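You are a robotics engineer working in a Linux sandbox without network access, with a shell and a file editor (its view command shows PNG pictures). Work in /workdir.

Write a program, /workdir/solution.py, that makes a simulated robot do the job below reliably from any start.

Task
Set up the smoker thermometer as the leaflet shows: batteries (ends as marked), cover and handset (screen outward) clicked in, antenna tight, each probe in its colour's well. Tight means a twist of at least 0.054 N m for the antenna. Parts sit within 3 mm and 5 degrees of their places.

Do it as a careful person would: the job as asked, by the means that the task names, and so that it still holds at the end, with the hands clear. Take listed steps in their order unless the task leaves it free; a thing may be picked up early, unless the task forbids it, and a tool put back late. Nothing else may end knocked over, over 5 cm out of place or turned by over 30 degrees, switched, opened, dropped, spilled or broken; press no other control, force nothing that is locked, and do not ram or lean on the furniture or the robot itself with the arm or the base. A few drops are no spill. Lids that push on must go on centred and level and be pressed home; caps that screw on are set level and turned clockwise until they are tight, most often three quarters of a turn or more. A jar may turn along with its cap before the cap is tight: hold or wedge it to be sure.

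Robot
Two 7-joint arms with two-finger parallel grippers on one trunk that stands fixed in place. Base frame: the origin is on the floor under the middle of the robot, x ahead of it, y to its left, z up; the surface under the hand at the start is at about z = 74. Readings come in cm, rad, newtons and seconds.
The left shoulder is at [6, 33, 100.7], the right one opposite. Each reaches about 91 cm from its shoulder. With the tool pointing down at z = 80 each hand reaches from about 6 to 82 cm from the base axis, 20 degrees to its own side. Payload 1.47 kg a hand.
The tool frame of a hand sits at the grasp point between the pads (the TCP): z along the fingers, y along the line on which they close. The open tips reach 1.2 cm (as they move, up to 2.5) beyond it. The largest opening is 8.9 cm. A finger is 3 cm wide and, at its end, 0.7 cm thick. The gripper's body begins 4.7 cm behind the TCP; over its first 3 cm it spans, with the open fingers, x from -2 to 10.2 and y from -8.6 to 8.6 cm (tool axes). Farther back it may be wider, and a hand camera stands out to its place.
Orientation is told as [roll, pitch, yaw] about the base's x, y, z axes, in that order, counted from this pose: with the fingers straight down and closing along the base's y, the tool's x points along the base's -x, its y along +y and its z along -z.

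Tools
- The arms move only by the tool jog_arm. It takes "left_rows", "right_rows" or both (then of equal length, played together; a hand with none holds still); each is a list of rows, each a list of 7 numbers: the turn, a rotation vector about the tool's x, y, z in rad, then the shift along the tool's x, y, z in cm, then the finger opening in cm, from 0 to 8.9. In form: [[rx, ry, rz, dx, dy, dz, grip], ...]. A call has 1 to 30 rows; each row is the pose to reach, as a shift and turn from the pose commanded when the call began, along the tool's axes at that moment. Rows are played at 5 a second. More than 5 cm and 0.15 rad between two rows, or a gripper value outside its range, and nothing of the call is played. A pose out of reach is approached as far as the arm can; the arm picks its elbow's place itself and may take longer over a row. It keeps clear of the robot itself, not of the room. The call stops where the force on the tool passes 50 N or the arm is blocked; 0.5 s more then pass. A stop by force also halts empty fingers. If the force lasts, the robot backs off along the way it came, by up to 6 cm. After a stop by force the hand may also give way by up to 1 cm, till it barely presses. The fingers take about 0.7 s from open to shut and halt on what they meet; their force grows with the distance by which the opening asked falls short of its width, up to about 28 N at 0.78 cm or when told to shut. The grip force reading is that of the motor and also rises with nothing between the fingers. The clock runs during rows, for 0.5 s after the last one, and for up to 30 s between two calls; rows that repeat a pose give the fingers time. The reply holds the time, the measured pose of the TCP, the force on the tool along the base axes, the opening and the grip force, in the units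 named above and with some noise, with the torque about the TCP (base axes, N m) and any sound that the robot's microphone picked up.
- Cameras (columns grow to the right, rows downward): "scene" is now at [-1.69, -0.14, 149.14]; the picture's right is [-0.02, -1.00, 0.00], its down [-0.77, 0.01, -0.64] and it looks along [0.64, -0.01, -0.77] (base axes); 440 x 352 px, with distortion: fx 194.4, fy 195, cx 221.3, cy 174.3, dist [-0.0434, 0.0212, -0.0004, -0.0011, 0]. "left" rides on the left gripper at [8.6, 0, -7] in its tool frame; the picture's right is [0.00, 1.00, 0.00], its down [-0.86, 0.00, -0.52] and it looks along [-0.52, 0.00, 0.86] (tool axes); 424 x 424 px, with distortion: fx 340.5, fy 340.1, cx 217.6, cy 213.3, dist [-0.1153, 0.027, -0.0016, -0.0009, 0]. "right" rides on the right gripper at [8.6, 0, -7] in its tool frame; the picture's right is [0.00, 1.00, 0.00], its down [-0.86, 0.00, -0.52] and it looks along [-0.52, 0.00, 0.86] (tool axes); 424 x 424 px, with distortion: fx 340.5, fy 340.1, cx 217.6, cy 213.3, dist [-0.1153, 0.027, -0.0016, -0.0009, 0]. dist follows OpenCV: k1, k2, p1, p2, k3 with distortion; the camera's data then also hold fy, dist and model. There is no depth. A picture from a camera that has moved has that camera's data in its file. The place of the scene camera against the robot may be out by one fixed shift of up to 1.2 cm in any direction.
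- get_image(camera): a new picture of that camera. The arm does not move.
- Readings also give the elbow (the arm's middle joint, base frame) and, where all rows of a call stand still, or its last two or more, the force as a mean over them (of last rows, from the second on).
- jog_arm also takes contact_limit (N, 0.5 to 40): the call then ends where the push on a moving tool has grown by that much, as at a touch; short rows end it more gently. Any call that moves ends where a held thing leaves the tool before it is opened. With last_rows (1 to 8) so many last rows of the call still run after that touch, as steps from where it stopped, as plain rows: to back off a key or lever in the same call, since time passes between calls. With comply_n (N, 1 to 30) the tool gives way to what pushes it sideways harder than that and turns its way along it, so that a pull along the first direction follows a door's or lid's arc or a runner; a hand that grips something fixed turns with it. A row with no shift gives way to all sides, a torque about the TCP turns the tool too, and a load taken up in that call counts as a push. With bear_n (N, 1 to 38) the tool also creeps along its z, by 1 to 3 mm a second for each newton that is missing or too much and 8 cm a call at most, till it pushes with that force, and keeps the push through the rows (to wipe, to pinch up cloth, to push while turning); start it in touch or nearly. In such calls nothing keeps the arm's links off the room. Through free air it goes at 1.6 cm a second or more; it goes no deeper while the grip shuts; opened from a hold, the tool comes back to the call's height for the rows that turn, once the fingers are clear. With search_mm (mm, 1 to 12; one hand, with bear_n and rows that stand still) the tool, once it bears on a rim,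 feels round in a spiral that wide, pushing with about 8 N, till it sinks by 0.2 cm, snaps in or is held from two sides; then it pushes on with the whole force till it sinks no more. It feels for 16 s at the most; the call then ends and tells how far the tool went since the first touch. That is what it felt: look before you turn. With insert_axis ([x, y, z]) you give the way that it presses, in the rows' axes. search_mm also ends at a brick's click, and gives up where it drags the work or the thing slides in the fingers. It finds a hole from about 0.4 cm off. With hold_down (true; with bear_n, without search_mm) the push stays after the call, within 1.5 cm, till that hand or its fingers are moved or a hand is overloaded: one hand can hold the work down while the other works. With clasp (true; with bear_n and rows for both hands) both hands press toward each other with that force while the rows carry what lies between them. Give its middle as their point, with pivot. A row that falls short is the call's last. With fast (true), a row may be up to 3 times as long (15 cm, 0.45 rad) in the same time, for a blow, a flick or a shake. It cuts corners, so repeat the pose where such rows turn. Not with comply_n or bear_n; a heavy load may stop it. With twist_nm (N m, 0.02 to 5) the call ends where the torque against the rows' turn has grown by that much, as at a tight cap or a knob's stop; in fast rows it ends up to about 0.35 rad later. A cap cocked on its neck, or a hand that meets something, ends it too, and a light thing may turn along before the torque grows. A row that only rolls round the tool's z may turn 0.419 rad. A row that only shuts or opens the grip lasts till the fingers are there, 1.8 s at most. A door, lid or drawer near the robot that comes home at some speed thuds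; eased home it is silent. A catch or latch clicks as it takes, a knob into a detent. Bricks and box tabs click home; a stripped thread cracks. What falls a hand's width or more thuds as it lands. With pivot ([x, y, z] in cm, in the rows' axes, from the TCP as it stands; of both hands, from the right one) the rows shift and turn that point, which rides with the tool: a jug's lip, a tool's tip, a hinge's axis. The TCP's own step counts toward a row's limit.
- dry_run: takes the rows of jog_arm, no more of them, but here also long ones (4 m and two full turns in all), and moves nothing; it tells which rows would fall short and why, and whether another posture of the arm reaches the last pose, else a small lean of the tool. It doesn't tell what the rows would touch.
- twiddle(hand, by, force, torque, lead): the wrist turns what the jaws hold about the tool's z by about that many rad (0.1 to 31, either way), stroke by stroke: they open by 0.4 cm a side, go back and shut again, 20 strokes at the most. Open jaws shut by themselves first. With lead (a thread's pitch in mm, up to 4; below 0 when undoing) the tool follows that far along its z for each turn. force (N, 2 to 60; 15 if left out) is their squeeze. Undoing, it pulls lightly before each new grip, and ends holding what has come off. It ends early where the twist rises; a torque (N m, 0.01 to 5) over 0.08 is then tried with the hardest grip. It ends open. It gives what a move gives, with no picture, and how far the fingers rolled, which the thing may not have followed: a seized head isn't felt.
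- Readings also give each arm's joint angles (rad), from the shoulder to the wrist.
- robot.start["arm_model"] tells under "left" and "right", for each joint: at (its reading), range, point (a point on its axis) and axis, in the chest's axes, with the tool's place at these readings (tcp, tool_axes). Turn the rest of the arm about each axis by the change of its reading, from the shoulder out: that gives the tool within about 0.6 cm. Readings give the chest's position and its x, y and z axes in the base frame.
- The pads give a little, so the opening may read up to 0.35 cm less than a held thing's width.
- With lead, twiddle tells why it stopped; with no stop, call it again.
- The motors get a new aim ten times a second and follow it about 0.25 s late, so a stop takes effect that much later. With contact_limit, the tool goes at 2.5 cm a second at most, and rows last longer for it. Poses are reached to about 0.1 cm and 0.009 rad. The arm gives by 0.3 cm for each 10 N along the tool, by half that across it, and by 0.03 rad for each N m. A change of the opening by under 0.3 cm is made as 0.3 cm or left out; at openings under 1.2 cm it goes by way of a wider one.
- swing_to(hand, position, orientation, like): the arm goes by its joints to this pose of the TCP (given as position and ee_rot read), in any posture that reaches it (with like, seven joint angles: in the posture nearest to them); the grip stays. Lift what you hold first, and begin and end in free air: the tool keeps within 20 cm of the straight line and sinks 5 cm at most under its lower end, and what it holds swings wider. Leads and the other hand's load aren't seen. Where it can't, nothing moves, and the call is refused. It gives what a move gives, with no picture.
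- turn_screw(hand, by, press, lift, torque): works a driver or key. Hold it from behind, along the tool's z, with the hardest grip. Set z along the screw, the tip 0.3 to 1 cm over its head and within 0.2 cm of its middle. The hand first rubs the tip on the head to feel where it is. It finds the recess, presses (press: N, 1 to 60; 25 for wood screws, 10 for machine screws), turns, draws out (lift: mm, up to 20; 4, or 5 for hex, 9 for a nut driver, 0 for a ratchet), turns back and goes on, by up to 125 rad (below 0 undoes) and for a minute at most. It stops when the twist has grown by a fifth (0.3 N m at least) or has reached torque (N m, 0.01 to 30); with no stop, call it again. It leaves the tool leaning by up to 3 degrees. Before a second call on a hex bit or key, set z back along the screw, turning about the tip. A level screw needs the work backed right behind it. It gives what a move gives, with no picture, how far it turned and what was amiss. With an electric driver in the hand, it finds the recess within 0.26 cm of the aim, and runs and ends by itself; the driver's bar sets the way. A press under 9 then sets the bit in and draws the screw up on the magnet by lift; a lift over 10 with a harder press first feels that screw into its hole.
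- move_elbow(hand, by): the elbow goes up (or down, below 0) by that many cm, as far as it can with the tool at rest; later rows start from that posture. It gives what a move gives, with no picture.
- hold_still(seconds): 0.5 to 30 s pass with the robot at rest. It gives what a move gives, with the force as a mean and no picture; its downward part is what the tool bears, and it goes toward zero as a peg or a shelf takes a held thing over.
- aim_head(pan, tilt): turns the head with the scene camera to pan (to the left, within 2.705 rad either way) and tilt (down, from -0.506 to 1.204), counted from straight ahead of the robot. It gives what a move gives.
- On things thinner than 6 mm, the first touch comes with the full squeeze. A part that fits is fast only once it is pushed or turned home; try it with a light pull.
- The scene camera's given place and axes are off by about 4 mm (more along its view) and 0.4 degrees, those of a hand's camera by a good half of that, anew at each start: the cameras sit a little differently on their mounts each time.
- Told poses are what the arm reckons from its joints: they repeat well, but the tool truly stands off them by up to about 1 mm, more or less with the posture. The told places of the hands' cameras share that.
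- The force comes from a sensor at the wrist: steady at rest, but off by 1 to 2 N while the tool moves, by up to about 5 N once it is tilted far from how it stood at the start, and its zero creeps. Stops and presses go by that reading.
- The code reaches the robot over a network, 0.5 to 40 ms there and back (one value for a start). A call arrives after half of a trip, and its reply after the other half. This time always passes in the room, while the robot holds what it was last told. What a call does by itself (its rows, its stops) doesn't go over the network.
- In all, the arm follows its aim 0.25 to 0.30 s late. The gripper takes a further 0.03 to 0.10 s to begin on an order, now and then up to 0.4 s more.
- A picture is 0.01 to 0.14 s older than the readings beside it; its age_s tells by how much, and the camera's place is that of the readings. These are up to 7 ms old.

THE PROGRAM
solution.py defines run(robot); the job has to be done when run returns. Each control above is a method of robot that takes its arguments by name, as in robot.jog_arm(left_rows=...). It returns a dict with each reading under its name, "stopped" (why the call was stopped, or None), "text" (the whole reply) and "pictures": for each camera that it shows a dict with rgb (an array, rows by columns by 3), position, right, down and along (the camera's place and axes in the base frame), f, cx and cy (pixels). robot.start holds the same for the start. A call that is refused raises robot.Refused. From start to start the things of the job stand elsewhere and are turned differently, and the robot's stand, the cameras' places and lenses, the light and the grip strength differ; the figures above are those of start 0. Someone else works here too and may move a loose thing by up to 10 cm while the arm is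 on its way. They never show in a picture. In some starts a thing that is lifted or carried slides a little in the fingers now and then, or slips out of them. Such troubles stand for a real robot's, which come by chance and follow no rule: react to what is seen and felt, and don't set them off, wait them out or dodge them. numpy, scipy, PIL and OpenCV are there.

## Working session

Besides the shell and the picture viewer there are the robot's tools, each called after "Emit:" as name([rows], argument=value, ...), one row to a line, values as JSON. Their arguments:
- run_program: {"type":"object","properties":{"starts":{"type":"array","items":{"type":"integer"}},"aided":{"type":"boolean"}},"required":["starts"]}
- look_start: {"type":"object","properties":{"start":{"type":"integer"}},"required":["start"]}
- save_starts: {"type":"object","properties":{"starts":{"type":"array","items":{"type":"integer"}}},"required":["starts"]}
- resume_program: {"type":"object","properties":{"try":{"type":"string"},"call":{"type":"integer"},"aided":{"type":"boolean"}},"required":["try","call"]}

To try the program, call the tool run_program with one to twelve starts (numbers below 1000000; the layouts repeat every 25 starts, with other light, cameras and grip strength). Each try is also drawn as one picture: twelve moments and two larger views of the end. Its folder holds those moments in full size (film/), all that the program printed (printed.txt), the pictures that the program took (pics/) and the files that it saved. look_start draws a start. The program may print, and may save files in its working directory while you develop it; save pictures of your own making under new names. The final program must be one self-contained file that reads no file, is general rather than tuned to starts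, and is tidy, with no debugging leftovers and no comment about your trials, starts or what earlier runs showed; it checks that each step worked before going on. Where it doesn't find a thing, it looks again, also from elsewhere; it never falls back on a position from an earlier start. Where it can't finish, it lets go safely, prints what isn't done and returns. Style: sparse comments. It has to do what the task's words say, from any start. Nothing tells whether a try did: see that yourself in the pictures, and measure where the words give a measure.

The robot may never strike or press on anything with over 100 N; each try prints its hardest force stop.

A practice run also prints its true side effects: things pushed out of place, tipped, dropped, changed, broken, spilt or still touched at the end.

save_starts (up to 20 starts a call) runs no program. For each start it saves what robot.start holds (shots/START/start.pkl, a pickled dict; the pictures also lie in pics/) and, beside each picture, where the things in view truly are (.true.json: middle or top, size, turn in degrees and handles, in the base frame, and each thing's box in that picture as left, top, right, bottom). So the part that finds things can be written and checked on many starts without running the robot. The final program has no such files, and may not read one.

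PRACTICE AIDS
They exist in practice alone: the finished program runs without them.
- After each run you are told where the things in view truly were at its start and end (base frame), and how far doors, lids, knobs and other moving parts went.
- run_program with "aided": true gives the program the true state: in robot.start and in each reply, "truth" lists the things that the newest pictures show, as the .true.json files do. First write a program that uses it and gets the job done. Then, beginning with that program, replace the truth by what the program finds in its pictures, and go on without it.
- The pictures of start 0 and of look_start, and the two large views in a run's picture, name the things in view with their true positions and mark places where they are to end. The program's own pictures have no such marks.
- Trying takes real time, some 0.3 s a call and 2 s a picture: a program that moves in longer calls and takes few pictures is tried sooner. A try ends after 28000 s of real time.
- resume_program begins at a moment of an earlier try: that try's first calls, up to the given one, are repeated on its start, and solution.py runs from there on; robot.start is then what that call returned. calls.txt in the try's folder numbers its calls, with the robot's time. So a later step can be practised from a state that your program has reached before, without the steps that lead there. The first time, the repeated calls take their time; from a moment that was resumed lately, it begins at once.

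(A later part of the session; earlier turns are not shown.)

```bash
cd /workdir && cat b.sh && sh b.sh && wc -l src/*.py solution.py && cat src/z_dev.py
```

```text
cd /workdir; if [ "$1" = final ]; then cat src/[a-y]_*.py > solution.py; else cat src/[a-z]_*.py > solution.py; fi; python -m py_compile solution.py && rm -rf __pycache__
   164 src/a_geometry.py
   117 src/b_models.py
   274 src/c_arm.py
   281 src/d_vision.py
   178 src/e_parts.py
   234 src/f_recognition.py
   258 src/g_world.py
   202 src/h_planning.py
   475 src/i_job.py
   101 src/z_dev.py
  2284 solution.py
  4568 total


# ---- development tracing
import pickle, time, traceback
_log, _pics, _depth, _job = open('trace.txt', 'w'), [], [0], []
np.set_printoptions(suppress=True, precision=2, linewidth=200)
def _fmt(a):
    if isinstance(a, Part): return a.name
    if isinstance(a, Arm): return a.side
    if isinstance(a, Choice): return 'Choice(%.1f %s %s open %s)' % (a.cost, _fmt(a.arm), _fmt(a.tool), a.grasp and round(a.grasp.opening,1))
    if isinstance(a, View): return 'view%d' % getattr(a, 'n', -1)
    if isinstance(a, Grasp): return 'grasp'
    if isinstance(a, np.ndarray) and a.shape == (4, 4): return 'T(%s x%s z%s)' % (a[:3, 3], a[:3, 0], a[:3, 2])
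    if isinstance(a, np.ndarray) and a.size > 7: return 'arr'
    if isinstance(a, (list, tuple)): return '[' + ','.join(map(_fmt, a[:4])) + ']'
    if isinstance(a, (float, np.floating)): return '%.2f' % a
    return str(a)[:60]
_height = Job.height
def _say(s):
    _log.write('%6.1f %s%s\n' % (_job[0].last['time_s'] if _job else 0, ' ' * _depth[0], s)); _log.flush()
def _wrap(f, name, after=None, quiet=False):
    def g(*a, **k):
        shown = [x for x in a if not isinstance(x, World)]
        if not quiet: _say('>%s %s' % (name, ' '.join(map(_fmt, shown))))
        _depth[0] += 1
        try: r = f(*a, **k)
        except Exception as e:
            _depth[0] -= 1; _say('!%s %r' % (name, e)); raise
        _depth[0] -= 1
        if r is not None or after: _say('<%s %s %s' % (name, _fmt(r), after(*a) if after else ''))
        return r
    return g
for _n in 'survey find_dock take let_go hover pick nudge examine close_in lay_down hand_over line_up bring poke screw tighten install recover finish'.split():
    setattr(Job, _n, _wrap(getattr(Job, _n), _n))
for _n in 'plan_pick plan_nudge plan_handover plan_rest plan_poke twist'.split():
    setattr(Job, _n, _wrap(getattr(Job, _n), _n, quiet=True))
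for _n in 'find inspect inspect_dock confirm'.split():
    setattr(Job, _n, _wrap(getattr(Job, _n), _n, lambda s, p, *a: _fmt(p.place)))
Job.insert = _wrap(Job.insert, 'insert')
Job.refit_dock = _wrap(Job.refit_dock, 'refit_dock', lambda s, *a: _fmt(s.dock), True)
Arm.press = _wrap(Arm.press, 'press')
held_pose = _wrap(held_pose, 'held_pose', lambda p, *a: 'was %s info %s' % (_fmt(p.held), np.array(getattr(held_pose, 'info', 0))), True)
slid_pose = _wrap(slid_pose, 'slid_pose', lambda *a: 'info %s' % np.array(slid_pose.info), True)
Job.try_spot = _wrap(Job.try_spot, 'try_spot', lambda s, a, t: '%.2f' % _height(s, a.part), True)
Arm.feel_round = _wrap(Arm.feel_round, 'feel_round')
def seated(): pass
Job.seated = _wrap(Job.seated, 'seated', lambda s, p: '%s %s' % (p.name, np.array(seated.info)), True)
_picture = Arm.picture
def _pic(self):
    data = self.bot.robot.get_image(camera=self.side)
    d = data['pictures'][self.side]; v = View(d, self); v.n = len(_pics)
    _pics.append(dict(d, rgb=np.asarray(d['rgb']), side=self.side, T=self.pose, width=self.width, name=str(v.n), truth=data.get('truth'),
                      camera=self.camera, gains=self.gains, dock=self.bot.dock, board=self.bot.board, leaflet=self.bot.leaflet,
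                      parts=[(p.name, p.place, p.held if p.holder else None, p.holder and p.holder.side) for p in self.bot.parts]))
    _say('picture %d %s' % (v.n, self.side))
    return v
Arm.picture = _pic
_call, _count = World.call, [0]
def _traced(self, name, **k):
    if not _job: _job.append(self)
    try: r = _call(self, name, **k); _count[0] += 1
    except self.robot.Refused as e:
        _say('REFUSED %s %s like %s from %s: %s' % (name, np.array(k.get('position', 0)), np.array(k.get('like', 0)), np.array(self.last[k.get('hand', 'left') + '_joint angles']), str(e)[:300])); raise
    s = k.get('hand') or ('left' if 'left_rows' in k else 'right')
    heard = [l for l in r['text'].splitlines() if l.startswith('heard')]
    _say('. %s %s %s %s p%s w%.2f F%s %s %s' % (name, s[0], len(k.get(s + '_rows', '')) or '', k.get('contact_limit', ''), np.array(r[s + '_position']), r[s + '_grip_width'],
         np.array(r[s + '_force']).round(1), (r['stopped'] or '')[:150], ' '.join(heard)))
    if name == 'twiddle': _say(r['text'][:300].replace('\n', ' | '))
    return r
World.call = _traced
_run = run
def run(robot):
    t = time.process_time()
    try: _run(robot)
    except Exception:
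        _say(traceback.format_exc()); print(traceback.format_exc()[-700:])
    pickle.dump(_pics, open('log.pkl', 'wb'))
    print('t %.0f cpu %.0f pics %d calls %d' % (_job[0].last['time_s'], time.process_time() - t, len(_pics), _count[0]))

# ---- fault injection
FAULTS = ''
_swing = Arm.swing
_rng = [None]
def _faulty(self, goal, q, splits=4):
    part = self.part
    if _rng[0] is None:
        _rng[0] = np.random.default_rng(int(abs(sum(self.bot.robot.start['pictures']['scene']['position'])) * 1e4))
        kinds = {}
        for p in self.bot.parts: kinds.setdefault(type(p).__name__[0], []).append(p)
    if part and splits == 4 and type(part).__name__[0] in FAULTS and type(part) not in _dropped and distance(goal, self.aim) > 6:
        _dropped.add(type(part))
        u = _rng[0].uniform(0.05, 0.9)
        half = self.joints + u * (q - self.joints)
        _swing(self, self.chain.forward(half)[0], half)
        _say('INJECT drop %s u %.2f' % (part.name, u))
        self.bot.call('jog_arm', **{self.side + '_rows': [[0, 0, 0, 0, 0, 0, min(self.width + 1.0, 8.9)]] * 3})
        self.bot.call('jog_arm', **{self.side + '_rows': [[0, 0, 0, 0, 0, 0, 0]]})
        self.command('hold_still', seconds=0.5)
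    return _swing(self, goal, q, splits)
_dropped = set()
Arm.swing = _faulty
```

```bash
cd /workdir && cat src/i_job.py
```

```text
# ---------------------------------------------------------------- the job

HOPS = [[(0, 0), (1, 0), (-1, 0), (0, 1), (0, -1)],
        [(0, 0), (2, 0), (-2, 0), (1, 1), (-1, -1), (1, -1), (-1, 1)],
        [(0, 0), (3, 0), (-3, 0), (0, 2), (0, -2), (2, 1), (-2, -1), (2, -1), (-2, 1)]]
TIGHT_NM = 0.08


class Job(Planner):
    def present_grasp(self, arm):
        return Grasp(inv(arm.part.held), arm.gripped_width, arm.gripped_width, 0)

    def take(self, arm, part, grasp, tool):
        """Shuts the fingers on a part and checks that they have it."""
        miss = (inv(arm.pose) @ tool)[:3, 3]
        arm.set_grip(0.0)
        self.views = []
        if abs(arm.width - grasp.width + 0.05) > 0.3:
            arm.set_grip(grasp.opening)
            arm.back_off()
            raise Trouble(f'the fingers missed the {part.name}')
        if part.holder:
            part.holder.part = None
        arm.part, arm.gripped, arm.gripped_width = part, arm.width, grasp.width
        part.holder, part.held, part.faint = arm, shift(miss * [1, 0, 1]) @ inv(grasp.tool), False

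    def let_go(self, arm, spare):
        part = arm.part
        part.place, part.views = part.levelled(arm.pose @ part.held), []
        part.holder = arm.part = None
        self.views = []
        arm.set_grip(min(arm.gripped_width + spare, OPEN))
        arm.back_off()

    def hover(self, arm, tool, opening=3.0):
        """Brings the hand to where its camera has a close view of what it is to grasp."""
        self.make_room(arm)
        for back, rise in ((6, 0), (4.5, 0), (3, 4), (3.5, 0), (0, 6), (4, 8)):
            T = arm.above(tool @ shift(-back * Z), rise, False)
            if gap(moved(T, gripper(opening)), self.obstacles(arm)) > 0.3 and arm.chain.posture(T) is not None:
                arm.set_grip(min(arm.grip, opening))
                arm.travel(T)
                return arm.set_grip(opening)
        raise Trouble('there is no room over the part')

    def confirm(self, part, view):
        """Checks in a close picture that a part still lies where it did, and refines its pose."""
        blocks = self.solids(part)
        T, score = refine(part, part.place, [view], blocks, (12, 8, 4, 2), (0.4, 0.4, 0.08, 0.05, 0.05, 0.1))
        shifted = np.linalg.norm(apply(T, part.middle) - apply(part.place, part.middle))
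        if score < 0.45 or shifted > 0.45 or angle_between(T, part.place) > 0.12:
            self.lose(part)
            self.views = []
            raise Trouble(f'the {part.name} is not where it was')
        views = part.views + [view]
        if len(views) > 1:
            T = refine(part, T, views, blocks, (4, 3, 2), (0.3, 0.3, 0.3, 0.1, 0.1, 0.1))[0]
        if len(views) > 1 and part.marks:
            T = best_flip(part, T, views, blocks, self.floors)[0]
        part.place = settled(part, T, view, blocks, self.floors)

    def close_in(self, arm, tool):
        """Moves in along the fingers, gently; tells whether it got there."""
        arm.line(tool @ shift(-3.5 * Z), step=1, rest=1)
        if arm.touch(arm.exactly(tool @ shift(-1.2 * Z)), 3.5, 0.4) or arm.touch(arm.exactly(tool), 3):
            arm.line(arm.aim @ shift(-0.08 * Z), rest=1)
        return distance(arm.pose, tool) < 0.35

    def nudge(self, part, plan, way, dragging):
        """Pushes or drags a hemmed-in part toward where it can be grasped."""
        arm, before = plan.arm, apply(part.place, part.middle)
        self.hover(arm, plan.tool)
        self.confirm(part, arm.picture())
        arm.set_grip(0.0)
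        if self.close_in(arm, shift(apply(part.place, part.middle) - before) @ plan.tool):
            start = arm.aim
            if dragging:
                arm.drag(way)
            else:
                arm.touch(shift(way) @ start, 5, 0.3)
            part.place = shift((arm.aim - start)[:3, 3] * [1, 1, 0] - NUDGE_GAP * unit(way)) @ part.place
            arm.step(0.6 * Z if dragging else -0.4 * unit(way))
        arm.back_off()
        self.views = []
        self.find(part)

    def lift(self, part, plan):
        arm, rise = plan.arm, self.clear_height(part)
        arm.set_grip(plan.grasp.opening)
        if not self.close_in(arm, plan.tool):
            arm.back_off()
            part.margin += 0.15
            raise Trouble(f'the fingers met something on the way to the {part.name}')
        self.take(arm, part, plan.grasp, plan.tool)
        part.source, part.margin = (part.place, rise), GRAZE
        if arm.touch(raised(arm.aim, rise), 14, 0.5):
            self.let_go(arm, 0.6)
            raise Trouble(f'the {part.name} is caught')

    def pick(self, part):
        """Hovers over the part and takes it with the grasp that a close picture bears out."""
        for _ in range(8):
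            plan = self.plan_pick(part, part.margin)
            if not plan.arm:
                nudge = self.plan_nudge(part)
                if nudge:
                    self.nudge(part, *nudge)
                elif part.margin == GRAZE:
                    break
                part.margin = GRAZE
                continue
            try:
                self.hover(plan.arm, plan.tool, max(plan.grasp.opening, 3.0))
                self.confirm(part, plan.arm.picture())
                close = self.plan_pick(part, part.margin, plan)
                if close.cost < plan.cost + 4:
                    return self.lift(part, close)
            finally:
                if not part.holder:
                    part.failed.append(plan.tool)
        raise Trouble(f'no way to grasp the {part.name}')

    def lay_down(self, arm):
        """Lays the held part down in the open, or else where it came from."""
        part, grasp = arm.part, self.present_grasp(arm)
        plan, rise = self.plan_rest(arm, grasp), 3
        if not plan.arm:
            place, rise = part.source
            plan = self.best_tool(arm, grasp, place @ np.array(part.turns) @ grasp.tool, rise * Z, self.solids())
        if not plan.arm:
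            raise Trouble(f'no place to lay the {part.name} down')
        arm.travel(raised(plan.tool, rise + 1))
        arm.lower(rise + 1.4)
        self.let_go(arm, 1.2)

    def examine(self, arm):
        """Shows the held part to the other hand's camera, to learn how it lies in the fingers."""
        part, other = arm.part, self.other(arm)
        arm.travel(self.plan_show(arm))
        views, blocks = [arm.picture()], moved(arm.pose, np.vstack([gripper(OPEN)[:3], fingers(arm.width)]))
        self.sharing = True
        for _ in range(2):
            T = arm.pose @ part.held
            marks = apply(T, corners(grown(part.shape, 0.15))).reshape(-1, 3)
            for _ in range(2):
                views.append(self.look(apply(T, part.middle), 23, marks, views[1:], [other], part.facing(T)))
            found = slid_pose(part, T, arm.pose, views, blocks)
            part.held = inv(arm.pose) @ found
            if part.facing(T) is None or part.facing(T) @ part.facing(found) > 0:
                break
        self.sharing = False

    def hand_over(self, giver):
        """Passes the part to the other hand; tells whether there was a way to."""
        part, taker = giver.part, self.other(giver)
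        for _ in range(3):
            plan = self.plan_handover(giver, self.present_grasp(giver))
            if plan is None:
                return False
            grasp, shown = plan
            giver.travel(shown)
            own = giver.picture()
            self.sharing = True
            taker.set_grip(grasp.opening)
            taker.travel(giver.aim @ part.held @ grasp.tool @ shift(-7 * Z))
            view, blocks = taker.picture(), moved(giver.pose, fingers(giver.width))
            meant = giver.pose @ part.held
            T, score = refine(part, meant, [own, view], blocks, (12, 8, 4, 2), (0.3, 0.3, 0.3, 0.05, 0.05, 0.05))
            part.held = inv(giver.pose) @ T
            if score > 0.45 and angle_between(T, meant) < 0.3 and self.fit_together(self.present_grasp(giver), grasp):
                break
            self.sharing = False
        else:
            return False
        tool = T @ grasp.tool
        if not self.close_in(taker, tool):
            taker.back_off(7)
            raise Trouble(f'the hands could not meet at the {part.name}')
        self.take(taker, part, grasp, tool)
        giver.set_grip(min(giver.gripped_width + 1.4, OPEN))
        giver.back_off(8)
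        self.sharing = False
        return True

    def height(self, part):
        """How far a held part is above its seat."""
        return (part.holder.pose @ part.held)[2, 3] - (self.dock @ part.seat)[2, 3]

    def line_up(self, arm):
        """Holds the part over its place, going by the camera; gives the tool's pose for the place."""
        part = arm.part
        plan = self.plan_seat(arm, part, self.present_grasp(arm))
        for attempt in range(5):
            if not plan.arm:
                return None
            arm.travel(raised(plan.tool, part.rim - part.entry + 2.2))
            view, meant = arm.picture(), plan.tool
            self.refit_dock(view, moved(view.tool @ part.held, grown(part.shape, 0.5)))
            if part.large and attempt < 3:
                held = held_pose(part, view, self.solids())
                if held is None or distance(held, part.held) > 0.2 or angle_between(held, part.held) > 0.04:
                    self.examine(arm)
                    meant = arm.aim
                else:
                    part.held = held
            plan = self.plan_seat(arm, part, self.present_grasp(arm))
            if plan.arm and distance(plan.tool, meant) < 0.7 and angle_between(plan.tool, meant) < 0.06:
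                break
        return plan.tool

    def try_spot(self, arm, tool):
        """Lowers the part from just over the rim till it meets something."""
        part = arm.part
        over = raised(tool, part.rim - part.entry + 0.5)
        arm.line(raised(over, max(arm.aim[2, 3] - over[2, 3], 0)), step=0.6)
        if not arm.touch(over, 3.5, 0.4):
            arm.line(arm.exactly(over), rest=1)
            arm.lower(part.rim - part.entry + 0.9)
        if part.snug and part.entry + 0.2 < self.height(part) < part.rim + 0.3:
            arm.feel_round()
        for _ in range(3):
            before = self.height(part)
            if not part.entry + 0.25 < before < part.rim - 0.12:
                break
            arm.press(5, before - part.entry)
            if before - self.height(part) < 1:
                break

    def push_home(self, arm):
        """Presses on a part that has gone in; tells False if it turns out to stand on the rim."""
        part = arm.part
        if part.large:
            part.clicked = arm.press(28, self.height(part) + 0.3)
            if not part.clicked and self.height(part) > -0.15:
                return arm.touch(raised(arm.aim, 1), 2.5)
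        elif isinstance(part, Antenna):
            arm.press(5, 0.5)
        elif isinstance(part, Probe) and self.height(part) > 0.3:
            arm.press(6, self.height(part))
        return True

    def insert(self, arm):
        """Puts the part into its place, trying round about where it meets the rim."""
        part = arm.part
        inside = (part.entry + min(part.rim, 3)) / 2
        for attempt, hops in enumerate(HOPS):
            if attempt:
                arm.step(3 * Z, step=1)
                self.examine(arm)
            tool, left, sag = self.line_up(arm), hops[:3] if part.snug else hops[:], 0.0
            if tool is None:
                return False
            along = unit(np.cross(tool[:3, 1], Z))
            while left:
                a, b = 1.2 * part.play * np.array(left.pop(0))
                self.try_spot(arm, shift(a * along + b * np.cross(Z, along) + sag * Z) @ tool)
                if self.height(part) < inside:
                    if self.push_home(arm):
                        return True
                    break
                if not sag and 0.12 < self.height(part) - part.rim < 1.5:
                    left, sag = [hops[0]] + left, self.height(part) - part.rim
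                    part.held = inv(arm.pose) @ raised(arm.pose @ part.held, -sag)
                arm.step((part.rim + 0.5 - min(self.height(part), part.rim)) * Z, step=0.4)
        raise Trouble(f'the {part.name} would not go in')

    def bring(self, part):
        """Gets a part from wherever it lies into its place, still held."""
        for _ in range(5):
            if not part.holder:
                if part.place is None or not part.views:
                    self.find(part)
                self.pick(part)
            if isinstance(part, Handset):
                self.examine(part.holder)
            if self.insert(part.holder):
                return part.holder
            if not (part.large and self.hand_over(part.holder)):
                self.lay_down(part.holder)
        raise Trouble(f'found no way to get the {part.name} to its place')

    def poke(self, part, force):
        """Presses a part home with the shut fingers."""
        seat = self.dock @ part.seat
        top = np.r_[seat[:2, 3], apply(seat, corners(part.shape))[..., 2].max()]
        plan = self.plan_poke(part, top + part.entry * Z)
        if not plan.arm:
            raise Trouble(f'no way to press on the {part.name}')
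        arm = plan.arm
        if distance(arm.aim, plan.tool) > 6 or angle_between(arm.aim, plan.tool) > 0.4:
            arm.travel(raised(plan.tool, 3))
        arm.set_grip(0.0)
        arm.line(arm.exactly(raised(plan.tool, 1.2)), step=1, rest=1)
        arm.lower(1.6 + part.entry)
        proud = arm.pose[2, 3] - plan.tool[2, 3] + part.entry
        clicked = proud < part.entry + 0.4 and arm.press(force, proud + 0.3)
        proud = arm.pose[2, 3] - plan.tool[2, 3] + part.entry
        arm.step(4 * Z, step=1)
        if abs(proud) > (0.45 if clicked else 0.1):
            raise Trouble(f'the {part.name} did not click in')

    def twist(self, arm):
        reply = self.call('hold_still', seconds=0.8)
        return np.array(reply[f'{arm.side}_torque']) @ arm.aim[:3, 2]

    def screw(self, part):
        """Turns the antenna down on its stud till it is tight."""
        part.place = raised(self.dock @ part.seat, part.entry)
        around, axial = self.solids(part), [g for g in part.grasps if g.tool[2, 2] < -0.999]
        plans = [self.best_tool(arm, g._replace(opening=2.2), part.place @ np.array(part.turns) @ g.tool, 3 * Z, around)
                 for arm in self.arms for g in axial]
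        plan = cheapest(p._replace(cost=p.cost + p.grasp.cost) for p in plans if p.arm)
        if not plan.arm:
            raise Trouble('no way to turn the antenna')
        arm, before = plan.arm, self.dock
        self.hover(arm, plan.tool)
        view = arm.picture()
        self.refit_dock(view)
        tool, part.place = self.dock @ inv(before) @ plan.tool, self.dock @ inv(before) @ part.place
        self.confirm(part, view)
        if not self.close_in(arm, tool):
            arm.back_off()
            raise Trouble('the antenna does not stand on its stud')
        arm.line(arm.exactly(tool), rest=1)
        tight = False
        for _ in range(3):
            reply = self.call('twiddle', hand=arm.side, by=31, force=15, torque=0.07, lead=1.1)
            arm.aim, arm.grip = arm.pose, arm.width
            tight = arm.width > 1 and reply['stopped'] and self.tighten(arm)
            if tight or arm.width < 1:
                break
        arm.set_grip(2.6)
        arm.back_off(5.5)
        if not tight:
            raise Trouble('the antenna did not get tight')

    def tighten(self, arm):
        """Turns on with the hardest grip; tells whether the twist got to what is needed."""
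        room = arm.chain.high[6] - arm.joints[6] * np.sign(arm.chain.axes[6] @ arm.chain.tool[:3, 2])
        if room < 1.6:
            arm.line(arm.aim @ turn((room - 1.6) * Z))
        idle, twists = self.twist(arm), []
        arm.set_grip(0.0)
        while len(twists) < 10 and max(twists, default=0) < TIGHT_NM and abs(arm.width - 1.25) < 0.35:
            arm.line(arm.aim @ turn(0.1 * Z))
            twists.append(abs(self.twist(arm) - idle))
        arm.set_grip(2.2)
        return max(twists, default=0) >= TIGHT_NM or (len(twists) > 4 and np.mean(twists[-4:]) > 0.062)

    def near_seat(self, part):
        if part.place is None or part.holder:
            return False
        seat = self.dock @ part.seat
        offset = apply(part.place, part.middle) - apply(seat, part.middle)
        skew = min(angle_between(part.place, seat @ t) for t in part.turns)
        return np.hypot(*offset[:2]) < 0.45 and abs(offset[2] - part.entry / 2) < part.entry / 2 + 0.35 and skew < 0.2

    def seated(self, part):
        """Whether a part is seen in its place, and the right way round."""
        views = []
        for _ in range(2):
            seat = self.dock @ part.seat
            marks = apply(seat, corners(grown(part.shape, 0.15))).reshape(-1, 3)
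            views = self.views_of(apply(seat, part.middle), 27, marks[marks[:, 2] > marks[:, 2].max() - 1.4], 2, views,
                                  part.facing(seat))
            for view in views:
                self.refit_dock(view)
            seat, blocks = self.dock @ part.seat, self.solids(part)
            T, score = refine(part, seat, views, blocks, (5, 3, 2), (0.2, 0.2, 0.2, 0.03, 0.03, 0.03))
            seated.info = (score, np.linalg.norm(apply(T, part.middle) - apply(seat, part.middle)), angle_between(T, seat), *([mismatch(part, seat @ flip, views, blocks) for flip in part.flips] if part.marks else []))
            if score > part.proof and np.linalg.norm(apply(T, part.middle) - apply(seat, part.middle)) < 0.35:
                return not isinstance(part, Handset) or np.argmin(
                    [mismatch(part, seat @ flip, views, blocks) for flip in part.flips]) == 0
        return False

    def install(self, part):
        if not part.holder and not part.views:
            self.find(part)
        if part.tone == 'dark' and not self.bare_views:
            self.bare_views = self.dock_views(2)
        part.clicked = False
        if not self.near_seat(part):
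            arm = self.bring(part)
            part.clicked &= self.height(part) < 0.4
            self.let_go(arm, 0.5 if isinstance(part, Battery) else 1.0)
        if isinstance(part, Antenna):
            self.screw(part)
        elif not isinstance(part, Probe) and not part.clicked:
            self.poke(part, 28 if part.large else 20)
        part.place, part.done, self.views, self.bare_views = self.dock @ part.seat, True, [], []
        self.bay_open &= not isinstance(part, Cover)

    def recover(self, part):
        """Frees the hands and forgets what is no longer sure."""
        self.sharing, self.views, part.views = False, [], []
        arm = part.holder
        if arm and arm.width < 0.3:
            self.lose(part)
            arm.set_grip(3.0)
        elif arm:
            arm.gripped = arm.width
            self.lay_down(arm)
        self.check_dock()

    def see_through(self, part):
        trouble = None
        for _ in range(8):
            try:
                if trouble:
                    self.recover(part)
                return self.install(part)
            except Lost:
                raise
            except Trouble as error:
                print(f'{error}; trying again')
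                trouble = error
        raise trouble

    def list_parts(self):
        views = [v for v in self.views if np.linalg.norm(v.pose[:3, 3] - self.dock[:3, 3]) < 45]
        batteries = [Battery('battery', frame(-Z, plus_side(views, self.dock, x) * Y, (x, BAY_Y, BAY_FLOOR + 0.7)),
                             (-3, 25, 0)) for x in SLOTS]
        cover = Cover('cover', shift([0, BAY_Y, DECK + 0.1]), (-3, 25, 0))
        antenna = Antenna('antenna', shift(STUD), (8.5, 17.5, 6))
        antenna.stands = [shift([8.5, 17.5, 0])]
        probes = [Probe(colour) for colour in WELLS]
        handset = Handset('handset', shift(POCKET + 3.9 * Z), (-4, -23, 0))
        self.parts = [*batteries, cover, antenna, *probes, handset]
        for part in [*probes, handset, antenna, cover, *batteries]:
            self.find(part)

    def complete(self, parts):
        """Installs the parts and looks them over; whatever is amiss is done again."""
        for _ in range(3):
            while not all(part.done for part in parts):
                left = [part for part in parts if not part.done]
                self.see_through(min(left, key=self.effort) if isinstance(left[0], Battery) else left[0])
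            amiss = [part for part in parts if not self.seated(part)]
            if not amiss:
                return
            for part in amiss:
                print(f'the {part.name} is not in its place')
                part.done, part.views = False, []
        raise Trouble('a part does not stay in its place')

    def effort(self, part):
        return np.inf if part.place is None else self.plan_pick(part, part.margin).cost

    def work(self):
        self.survey()
        self.list_parts()
        self.complete(self.parts[:len(SLOTS)])
        self.complete(self.parts[len(SLOTS):])

    def finish(self):
        for arm in self.arms:
            try:
                if arm.part:
                    self.lay_down(arm)
                self.sharing = True
                arm.travel(arm.home)
            except Trouble as error:
                print(error)


def run(robot):
    job = Job(robot)
    try:
        job.work()
    except (Trouble, robot.Refused) as error:
        left = [part.name for part in job.parts if not part.done] or ['everything']
        print(f'Stopped: {error}. Not done: {", ".join(left)}.')
    job.finish()
```

Emit:
run_program(starts=[227,228,229,230,231,232,233,234,235,236,237,238])

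```text
start 227: the program ran to its end; ended at 128 s after 78 calls; force stops 0; side effects: none; picture: runs/042_start227/film.png
truly, at the start (base frame, cm): red probe middle [68.7, -31.0, 81.6], turned -90.0 degrees; yellow probe middle [68.7, -39.0, 81.6], turned -90.0 degrees; green probe middle [68.7, -27.0, 81.6], turned -90.0 degrees; blue probe middle [68.7, -35.0, 81.6], turned -90.0 degrees; battery middle [51.1, 4.6, 75.5], turned -3.0 degrees; battery middle [55.5, 15.0, 75.9], turned -105.0 degrees; battery middle [75.4, 14.1, 75.9], turned 82.0 degrees; battery cover middle [66.2, 16.0, 76.3], turned -90.0 degrees; antenna middle [72.7, 7.0, 79.1], turned -90.0 degrees; handset middle [62.5, -36.5, 76.1], turned -71.0 degrees
truly, at the end (base frame, cm): red probe middle [68.7, -31.0, 81.6], turned -90.0 degrees; yellow probe middle [68.7, -39.0, 81.6], turned -90.0 degrees; green probe middle [68.7, -27.0, 81.6], turned -90.0 degrees; blue probe middle [68.7, -35.0, 81.6], turned -90.0 degrees; battery middle [51.1, 4.6, 75.5], turned -3.0 degrees; battery middle [55.5, 15.0, 75.9], turned -105.0 degrees; battery middle [75.4, 14.1, 75.9], turned 82.0 degrees; battery cover middle [66.2, 16.0, 76.3], turned -90.0 degrees; antenna middle [72.7, 7.0, 79.1], turned -90.0 degrees; handset middle [62.5, -36.5, 76.1], turned -71.0 degrees
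Stopped: the battery is nowhere to be seen. Not done: battery, battery, battery, cover, antenna, red probe, yellow probe, green probe, blue probe, handset.
t 128 cpu 15 pics 35 calls 43

start 228: the program ran to its end; ended at 668 s after 366 calls; force stops 0; side effects: none; picture: runs/042_start228/film.png
truly, at the start (base frame, cm): red probe middle [68.7, -16.0, 81.6], turned -90.0 degrees; yellow probe middle [68.7, -24.0, 81.6], turned -90.0 degrees; green probe middle [68.7, -12.0, 81.6], turned -90.0 degrees; blue probe middle [68.7, -20.0, 81.6], turned -90.0 degrees; battery middle [59.0, 28.4, 75.9], turned -143.0 degrees; battery middle [52.8, 29.6, 75.9], turned 28.0 degrees; battery middle [74.9, 13.0, 75.9], turned -158.0 degrees; battery cover middle [71.2, 30.1, 76.3], turned -166.0 degrees; antenna middle [72.7, 22.0, 79.1], turned -90.0 degrees; handset middle [54.2, -25.0, 76.1], turned -116.0 degrees; thermometer dock middle [64.2, 4.5, 80.4], turned -90.0 degrees; cream prep board middle [64.2, 4.5, 79.2], turned -90.0 degrees
truly, at the end (base frame, cm): red probe middle [68.4, 3.1, 82.9], turned -81.0 degrees; yellow probe middle [68.4, 0.2, 82.9], turned -20.0 degrees; green probe middle [68.5, -2.8, 82.9], turned -81.0 degrees; blue probe middle [68.5, -5.6, 82.9], turned -90.0 degrees; battery cover middle [64.2, 9.0, 78.4], turned -90.0 degrees; antenna middle [68.2, 14.3, 81.9], turned -82.0 degrees; handset middle [61.2, -1.3, 81.9], turned -90.0 degrees
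t 668 cpu 46 pics 64 calls 302

start 229: the program ran to its end; ended at 688 s after 363 calls; force stops 0; side effects: none; picture: runs/042_start229/film.png
truly, at the start (base frame, cm): red probe middle [63.7, -11.0, 81.6], turned -90.0 degrees; yellow probe middle [63.7, -19.0, 81.6], turned -90.0 degrees; green probe middle [63.7, -7.0, 81.6], turned -90.0 degrees; blue probe middle [63.7, -15.0, 81.6], turned -90.0 degrees; battery middle [43.9, 29.4, 74.7], turned 65.0 degrees; battery middle [52.7, 31.8, 75.9], turned 74.0 degrees; battery middle [70.1, 23.4, 75.9], turned 179.0 degrees; battery cover middle [66.7, 34.7, 76.3], turned -115.0 degrees; antenna middle [67.7, 27.0, 79.1], turned -90.0 degrees; handset middle [48.8, 0.3, 76.1], turned -83.0 degrees; thermometer dock middle [59.2, 9.5, 80.4], turned -90.0 degrees
truly, at the end (base frame, cm): red probe middle [63.5, 8.0, 82.9], turned -89.0 degrees; yellow probe middle [63.5, 5.2, 82.9], turned -9.0 degrees; green probe middle [63.5, 2.3, 82.9], turned -89.0 degrees; blue probe middle [63.4, -0.6, 82.9], turned -79.0 degrees; battery cover middle [59.2, 14.0, 78.4], turned -90.0 degrees; antenna middle [63.2, 19.3, 81.9], turned -90.0 degrees; handset middle [56.2, 3.7, 81.9], turned -90.0 degrees
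t 688 cpu 69 pics 62 calls 301

start 230: the program ran to its end; ended at 792 s after 427 calls; force stops 0; side effects: none; picture: runs/042_start230/film.png
truly, at the start (base frame, cm): red probe middle [68.7, -26.0, 81.6], turned -90.0 degrees; yellow probe middle [68.7, -34.0, 81.6], turned -90.0 degrees; green probe middle [68.7, -22.0, 81.6], turned -90.0 degrees; blue probe middle [68.7, -30.0, 81.6], turned -90.0 degrees; battery middle [62.2, 11.2, 76.3], turned 92.0 degrees; battery middle [52.7, 15.5, 75.9], turned 93.0 degrees; battery middle [74.3, 6.6, 75.9], turned 35.0 degrees; battery cover middle [75.0, 25.3, 75.7], turned -173.0 degrees; antenna middle [72.7, 12.0, 79.1], turned -90.0 degrees; handset middle [63.1, -27.1, 76.1], turned 6.0 degrees
truly, at the end (base frame, cm): red probe middle [68.2, -7.0, 82.9], turned -89.0 degrees; yellow probe middle [68.3, -9.7, 82.9], turned -179.0 degrees; green probe middle [68.3, -12.6, 82.9], turned -89.0 degrees; blue probe middle [68.3, -15.6, 82.9], turned -90.0 degrees; battery cover middle [63.9, -1.0, 78.4], turned 90.0 degrees; antenna middle [67.9, 4.3, 81.9], turned -90.0 degrees; handset middle [61.0, -11.3, 81.9], turned -90.0 degrees
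the battery is not where it was; trying again
the fingers missed the battery; trying again
the fingers missed the battery; trying again
the fingers missed the battery; trying again
t 792 cpu 97 pics 79 calls 347

start 231: the program ran to its end; ended at 706 s after 391 calls; force stops 0; side effects: none; picture: runs/042_start231/film.png
truly, at the start (base frame, cm): red probe middle [68.7, -21.0, 81.6], turned -90.0 degrees; yellow probe middle [68.7, -29.0, 81.6], turned -90.0 degrees; green probe middle [68.7, -17.0, 81.6], turned -90.0 degrees; blue probe middle [68.7, -25.0, 81.6], turned -90.0 degrees; battery middle [59.3, 22.1, 75.9], turned 69.0 degrees; battery middle [57.0, 29.9, 75.9], turned 130.0 degrees; battery middle [74.3, 1.6, 75.9], turned 177.0 degrees; battery cover middle [75.1, 31.2, 75.7], turned -77.0 degrees; antenna middle [72.7, 17.0, 79.1], turned -90.0 degrees; handset middle [60.4, -15.2, 76.1], turned -85.0 degrees; thermometer dock middle [64.2, -0.5, 80.4], turned -90.0 degrees; cream prep board middle [64.2, -0.5, 79.2], turned -90.0 degrees
truly, at the end (base frame, cm): red probe middle [68.1, -1.7, 82.9], turned -69.0 degrees; yellow probe middle [68.2, -4.7, 82.9], turned -9.0 degrees; green probe middle [68.2, -7.5, 82.9], turned -88.0 degrees; blue probe middle [68.3, -10.4, 82.9], turned -79.0 degrees; battery cover middle [63.7, 4.1, 78.4], turned -89.0 degrees; antenna middle [67.7, 9.5, 81.9], turned -89.0 degrees; handset middle [60.9, -6.2, 81.9], turned -89.0 degrees
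the fingers missed the battery; trying again
t 706 cpu 54 pics 68 calls 323

start 232: the program ran to its end; ended at 687 s after 369 calls; force stops 0; side effects: none; picture: runs/042_start232/film.png
truly, at the start (base frame, cm): red probe middle [68.7, -21.0, 81.6], turned -90.0 degrees; yellow probe middle [68.7, -29.0, 81.6], turned -90.0 degrees; green probe middle [68.7, -17.0, 81.6], turned -90.0 degrees; blue probe middle [68.7, -25.0, 81.6], turned -90.0 degrees; battery middle [52.4, 23.5, 75.9], turned -17.0 degrees; battery middle [62.1, 17.0, 76.3], turned 90.0 degrees; battery middle [65.2, 18.2, 75.9], turned 102.0 degrees; battery cover middle [65.0, 29.2, 75.8], turned -6.0 degrees; antenna middle [72.7, 17.0, 79.1], turned -90.0 degrees; handset middle [55.9, -27.7, 76.1], turned -107.0 degrees
truly, at the end (base frame, cm): red probe middle [68.5, -1.7, 82.9], turned -49.0 degrees; yellow probe middle [68.5, -4.6, 82.9], turned -10.0 degrees; green probe middle [68.6, -7.5, 82.9], turned -90.0 degrees; blue probe middle [68.5, -10.4, 82.9], turned -89.0 degrees; battery cover middle [64.2, 4.1, 78.4], turned 90.0 degrees; antenna middle [68.1, 9.4, 81.9], turned -90.0 degrees; handset middle [61.2, -6.2, 81.9], turned -90.0 degrees
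t 687 cpu 71 pics 64 calls 305

start 233: the program ran to its end; ended at 705 s after 391 calls; force stops 0; side effects: none; picture: runs/042_start233/film.png
truly, at the start (base frame, cm): yellow probe middle [63.7, -34.0, 81.6], turned -90.0 degrees; blue probe middle [63.7, -30.0, 81.6], turned -90.0 degrees; battery middle [70.6, 21.5, 75.9], turned 154.0 degrees; battery middle [57.1, 12.0, 76.3], turned 90.0 degrees; battery middle [62.1, 12.0, 76.3], turned -90.0 degrees; battery cover middle [58.2, 22.4, 76.3], turned 83.0 degrees; antenna middle [67.7, 12.0, 79.1], turned -90.0 degrees; handset middle [46.0, -32.2, 75.8], turned 102.0 degrees; thermometer dock middle [59.2, -5.5, 80.4], turned -90.0 degrees; cream prep board middle [59.2, -5.5, 79.2], turned -90.0 degrees
truly, at the end (base frame, cm): red probe middle [63.1, -6.8, 82.9], turned -88.0 degrees; yellow probe middle [63.2, -9.8, 82.9], turned -178.0 degrees; green probe middle [63.2, -12.7, 82.9], turned -89.0 degrees; blue probe middle [63.3, -15.6, 82.9], turned -88.0 degrees; battery cover middle [58.6, -1.1, 78.4], turned -88.0 degrees; antenna middle [62.4, 4.3, 81.9], turned -88.0 degrees; handset middle [55.9, -11.5, 81.9], turned -88.0 degrees
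t 705 cpu 68 pics 65 calls 325

start 234: the program ran to its end; ended at 828 s after 465 calls; force stops 0; side effects: none; picture: runs/042_start234/film.png
truly, at the start (base frame, cm): red probe middle [63.7, -21.0, 81.6], turned -90.0 degrees; yellow probe middle [63.7, -29.0, 81.6], turned -90.0 degrees; green probe middle [63.7, -17.0, 81.6], turned -90.0 degrees; blue probe middle [63.7, -25.0, 81.6], turned -90.0 degrees; battery middle [50.1, 24.0, 75.9], turned 97.0 degrees; battery middle [57.1, 17.0, 76.3], turned 90.0 degrees; battery middle [69.8, -3.1, 75.9], turned -87.0 degrees; battery cover middle [58.2, 28.9, 75.8], turned -178.0 degrees; antenna middle [67.7, 17.0, 79.1], turned -90.0 degrees; handset middle [46.4, -13.2, 75.9], turned 91.0 degrees; thermometer dock middle [59.2, -0.5, 80.4], turned -90.0 degrees; cream prep board middle [59.2, -0.5, 79.2], turned -90.0 degrees
truly, at the end (base frame, cm): red probe middle [63.6, -1.9, 82.9], turned -89.0 degrees; yellow probe middle [63.5, -4.8, 82.9], turned -76.0 degrees; green probe middle [63.5, -7.8, 82.9], turned -75.0 degrees; blue probe middle [63.6, -10.6, 82.9], turned -89.0 degrees; battery cover middle [59.2, 3.9, 78.4], turned 90.0 degrees; antenna middle [63.1, 9.2, 81.9], turned -101.0 degrees; handset middle [56.2, -6.4, 81.9], turned -90.0 degrees
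the fingers missed the battery; trying again
the yellow probe slipped; trying again
the handset slipped; trying again
t 828 cpu 75 pics 86 calls 379

start 235: the program ran to its end; ended at 727 s after 383 calls; force stops 0; side effects: none; picture: runs/042_start235/film.png
truly, at the start (base frame, cm): red probe middle [63.7, -26.0, 81.6], turned -90.0 degrees; yellow probe middle [63.7, -34.0, 81.6], turned -90.0 degrees; green probe middle [63.7, -22.0, 81.6], turned -90.0 degrees; blue probe middle [63.7, -30.0, 81.6], turned -90.0 degrees; battery middle [62.0, 21.5, 75.9], turned 107.0 degrees; battery middle [68.6, 24.1, 75.9], turned 164.0 degrees; battery middle [68.2, 18.8, 75.9], turned -14.0 degrees; battery cover middle [49.0, 21.0, 75.8], turned -94.0 degrees; antenna middle [67.7, 12.0, 79.1], turned -90.0 degrees; handset middle [48.8, -21.5, 76.1], turned 143.0 degrees
truly, at the end (base frame, cm): red probe middle [63.2, -6.5, 82.9], turned -90.0 degrees; yellow probe middle [63.1, -9.4, 82.9], turned -89.0 degrees; green probe middle [63.2, -12.3, 82.9], turned -89.0 degrees; blue probe middle [63.3, -15.2, 82.9], turned -90.0 degrees; battery cover middle [58.8, -0.7, 78.4], turned -89.0 degrees; antenna middle [62.7, 4.7, 81.9], turned -103.0 degrees; handset middle [55.9, -11.0, 81.9], turned -89.0 degrees
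the yellow probe is not where it was; trying again
t 727 cpu 79 pics 68 calls 314

start 236: the program ran to its end; ended at 677 s after 384 calls; force stops 0; side effects: none; picture: runs/042_start236/film.png
truly, at the start (base frame, cm): red probe middle [63.7, -16.0, 81.6], turned -90.0 degrees; yellow probe middle [63.7, -24.0, 81.6], turned -90.0 degrees; green probe middle [63.7, -12.0, 81.6], turned -90.0 degrees; blue probe middle [63.7, -20.0, 81.6], turned -90.0 degrees; battery middle [48.3, 28.5, 75.9], turned -54.0 degrees; battery middle [57.1, 22.0, 76.3], turned 90.0 degrees; battery middle [69.3, 13.6, 75.9], turned 93.0 degrees; battery cover middle [68.6, 33.7, 75.8], turned -166.0 degrees; antenna middle [67.7, 22.0, 79.1], turned -90.0 degrees; handset middle [48.8, -0.8, 76.1], turned -4.0 degrees
truly, at the end (base frame, cm): red probe middle [63.3, 2.9, 82.9], turned -89.0 degrees; yellow probe middle [63.3, 0.1, 82.9], turned 0.0 degrees; green probe middle [63.3, -2.8, 82.9], turned -90.0 degrees; blue probe middle [63.4, -5.7, 82.9], turned -90.0 degrees; battery cover middle [58.9, 8.8, 78.4], turned -90.0 degrees; antenna middle [62.9, 14.1, 81.9], turned -90.0 degrees; handset middle [56.0, -1.5, 81.9], turned -90.0 degrees
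t 677 cpu 51 pics 63 calls 321

start 237: the program ran to its end; ended at 710 s after 410 calls; force stops 0; side effects: none; picture: runs/042_start237/film.png
truly, at the start (base frame, cm): red probe middle [63.7, -11.0, 81.6], turned -90.0 degrees; yellow probe middle [63.7, -19.0, 81.6], turned -90.0 degrees; green probe middle [63.7, -7.0, 81.6], turned -90.0 degrees; blue probe middle [63.7, -15.0, 81.6], turned -90.0 degrees; battery middle [64.6, 37.7, 75.9], turned -88.0 degrees; battery middle [70.4, 34.6, 75.9], turned 116.0 degrees; battery cover middle [56.2, 40.5, 76.3], turned 124.0 degrees; antenna middle [67.7, 27.0, 79.1], turned -90.0 degrees; handset middle [47.3, 0.0, 76.1], turned 165.0 degrees
truly, at the end (base frame, cm): red probe middle [62.8, 8.4, 82.9], turned -87.0 degrees; yellow probe middle [62.8, 5.4, 82.9], turned -139.0 degrees; green probe middle [62.9, 2.7, 82.9], turned -88.0 degrees; blue probe middle [63.1, -0.2, 82.9], turned -77.0 degrees; battery cover middle [58.2, 14.1, 78.4], turned -88.0 degrees; antenna middle [62.0, 19.6, 81.9], turned -78.0 degrees; handset middle [55.6, 3.7, 81.9], turned -87.0 degrees
the cover is not where it was; trying again
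the yellow probe is not where it was; trying again
t 710 cpu 58 pics 74 calls 335

start 238: the program ran to its end; ended at 664 s after 358 calls; force stops 0; side effects: none; picture: runs/042_start238/film.png
truly, at the start (base frame, cm): red probe middle [63.7, -16.0, 81.6], turned -90.0 degrees; yellow probe middle [63.7, -24.0, 81.6], turned -90.0 degrees; green probe middle [63.7, -12.0, 81.6], turned -90.0 degrees; blue probe middle [63.7, -20.0, 81.6], turned -90.0 degrees; battery middle [49.7, 23.1, 75.9], turned -18.0 degrees; battery middle [69.9, 40.6, 74.7], turned -2.0 degrees; battery cover middle [52.2, 31.8, 76.3], turned 105.0 degrees; antenna middle [67.7, 22.0, 79.1], turned -90.0 degrees; handset middle [55.1, -20.2, 79.1], turned -147.0 degrees; thermometer dock middle [59.2, 4.5, 80.4], turned -90.0 degrees; cream prep board middle [59.2, 4.5, 79.2], turned -90.0 degrees
truly, at the end (base frame, cm): red probe middle [63.5, 3.1, 82.9], turned -90.0 degrees; yellow probe middle [63.5, 0.3, 82.9], turned 13.0 degrees; green probe middle [63.4, -2.6, 82.9], turned -90.0 degrees; blue probe middle [63.5, -5.5, 82.9], turned -91.0 degrees; battery cover middle [59.2, 9.0, 78.4], turned -90.0 degrees; antenna middle [63.1, 14.3, 81.9], turned -90.0 degrees; handset middle [56.2, -1.3, 81.9], turned -89.0 degrees
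t 664 cpu 81 pics 60 calls 297
```

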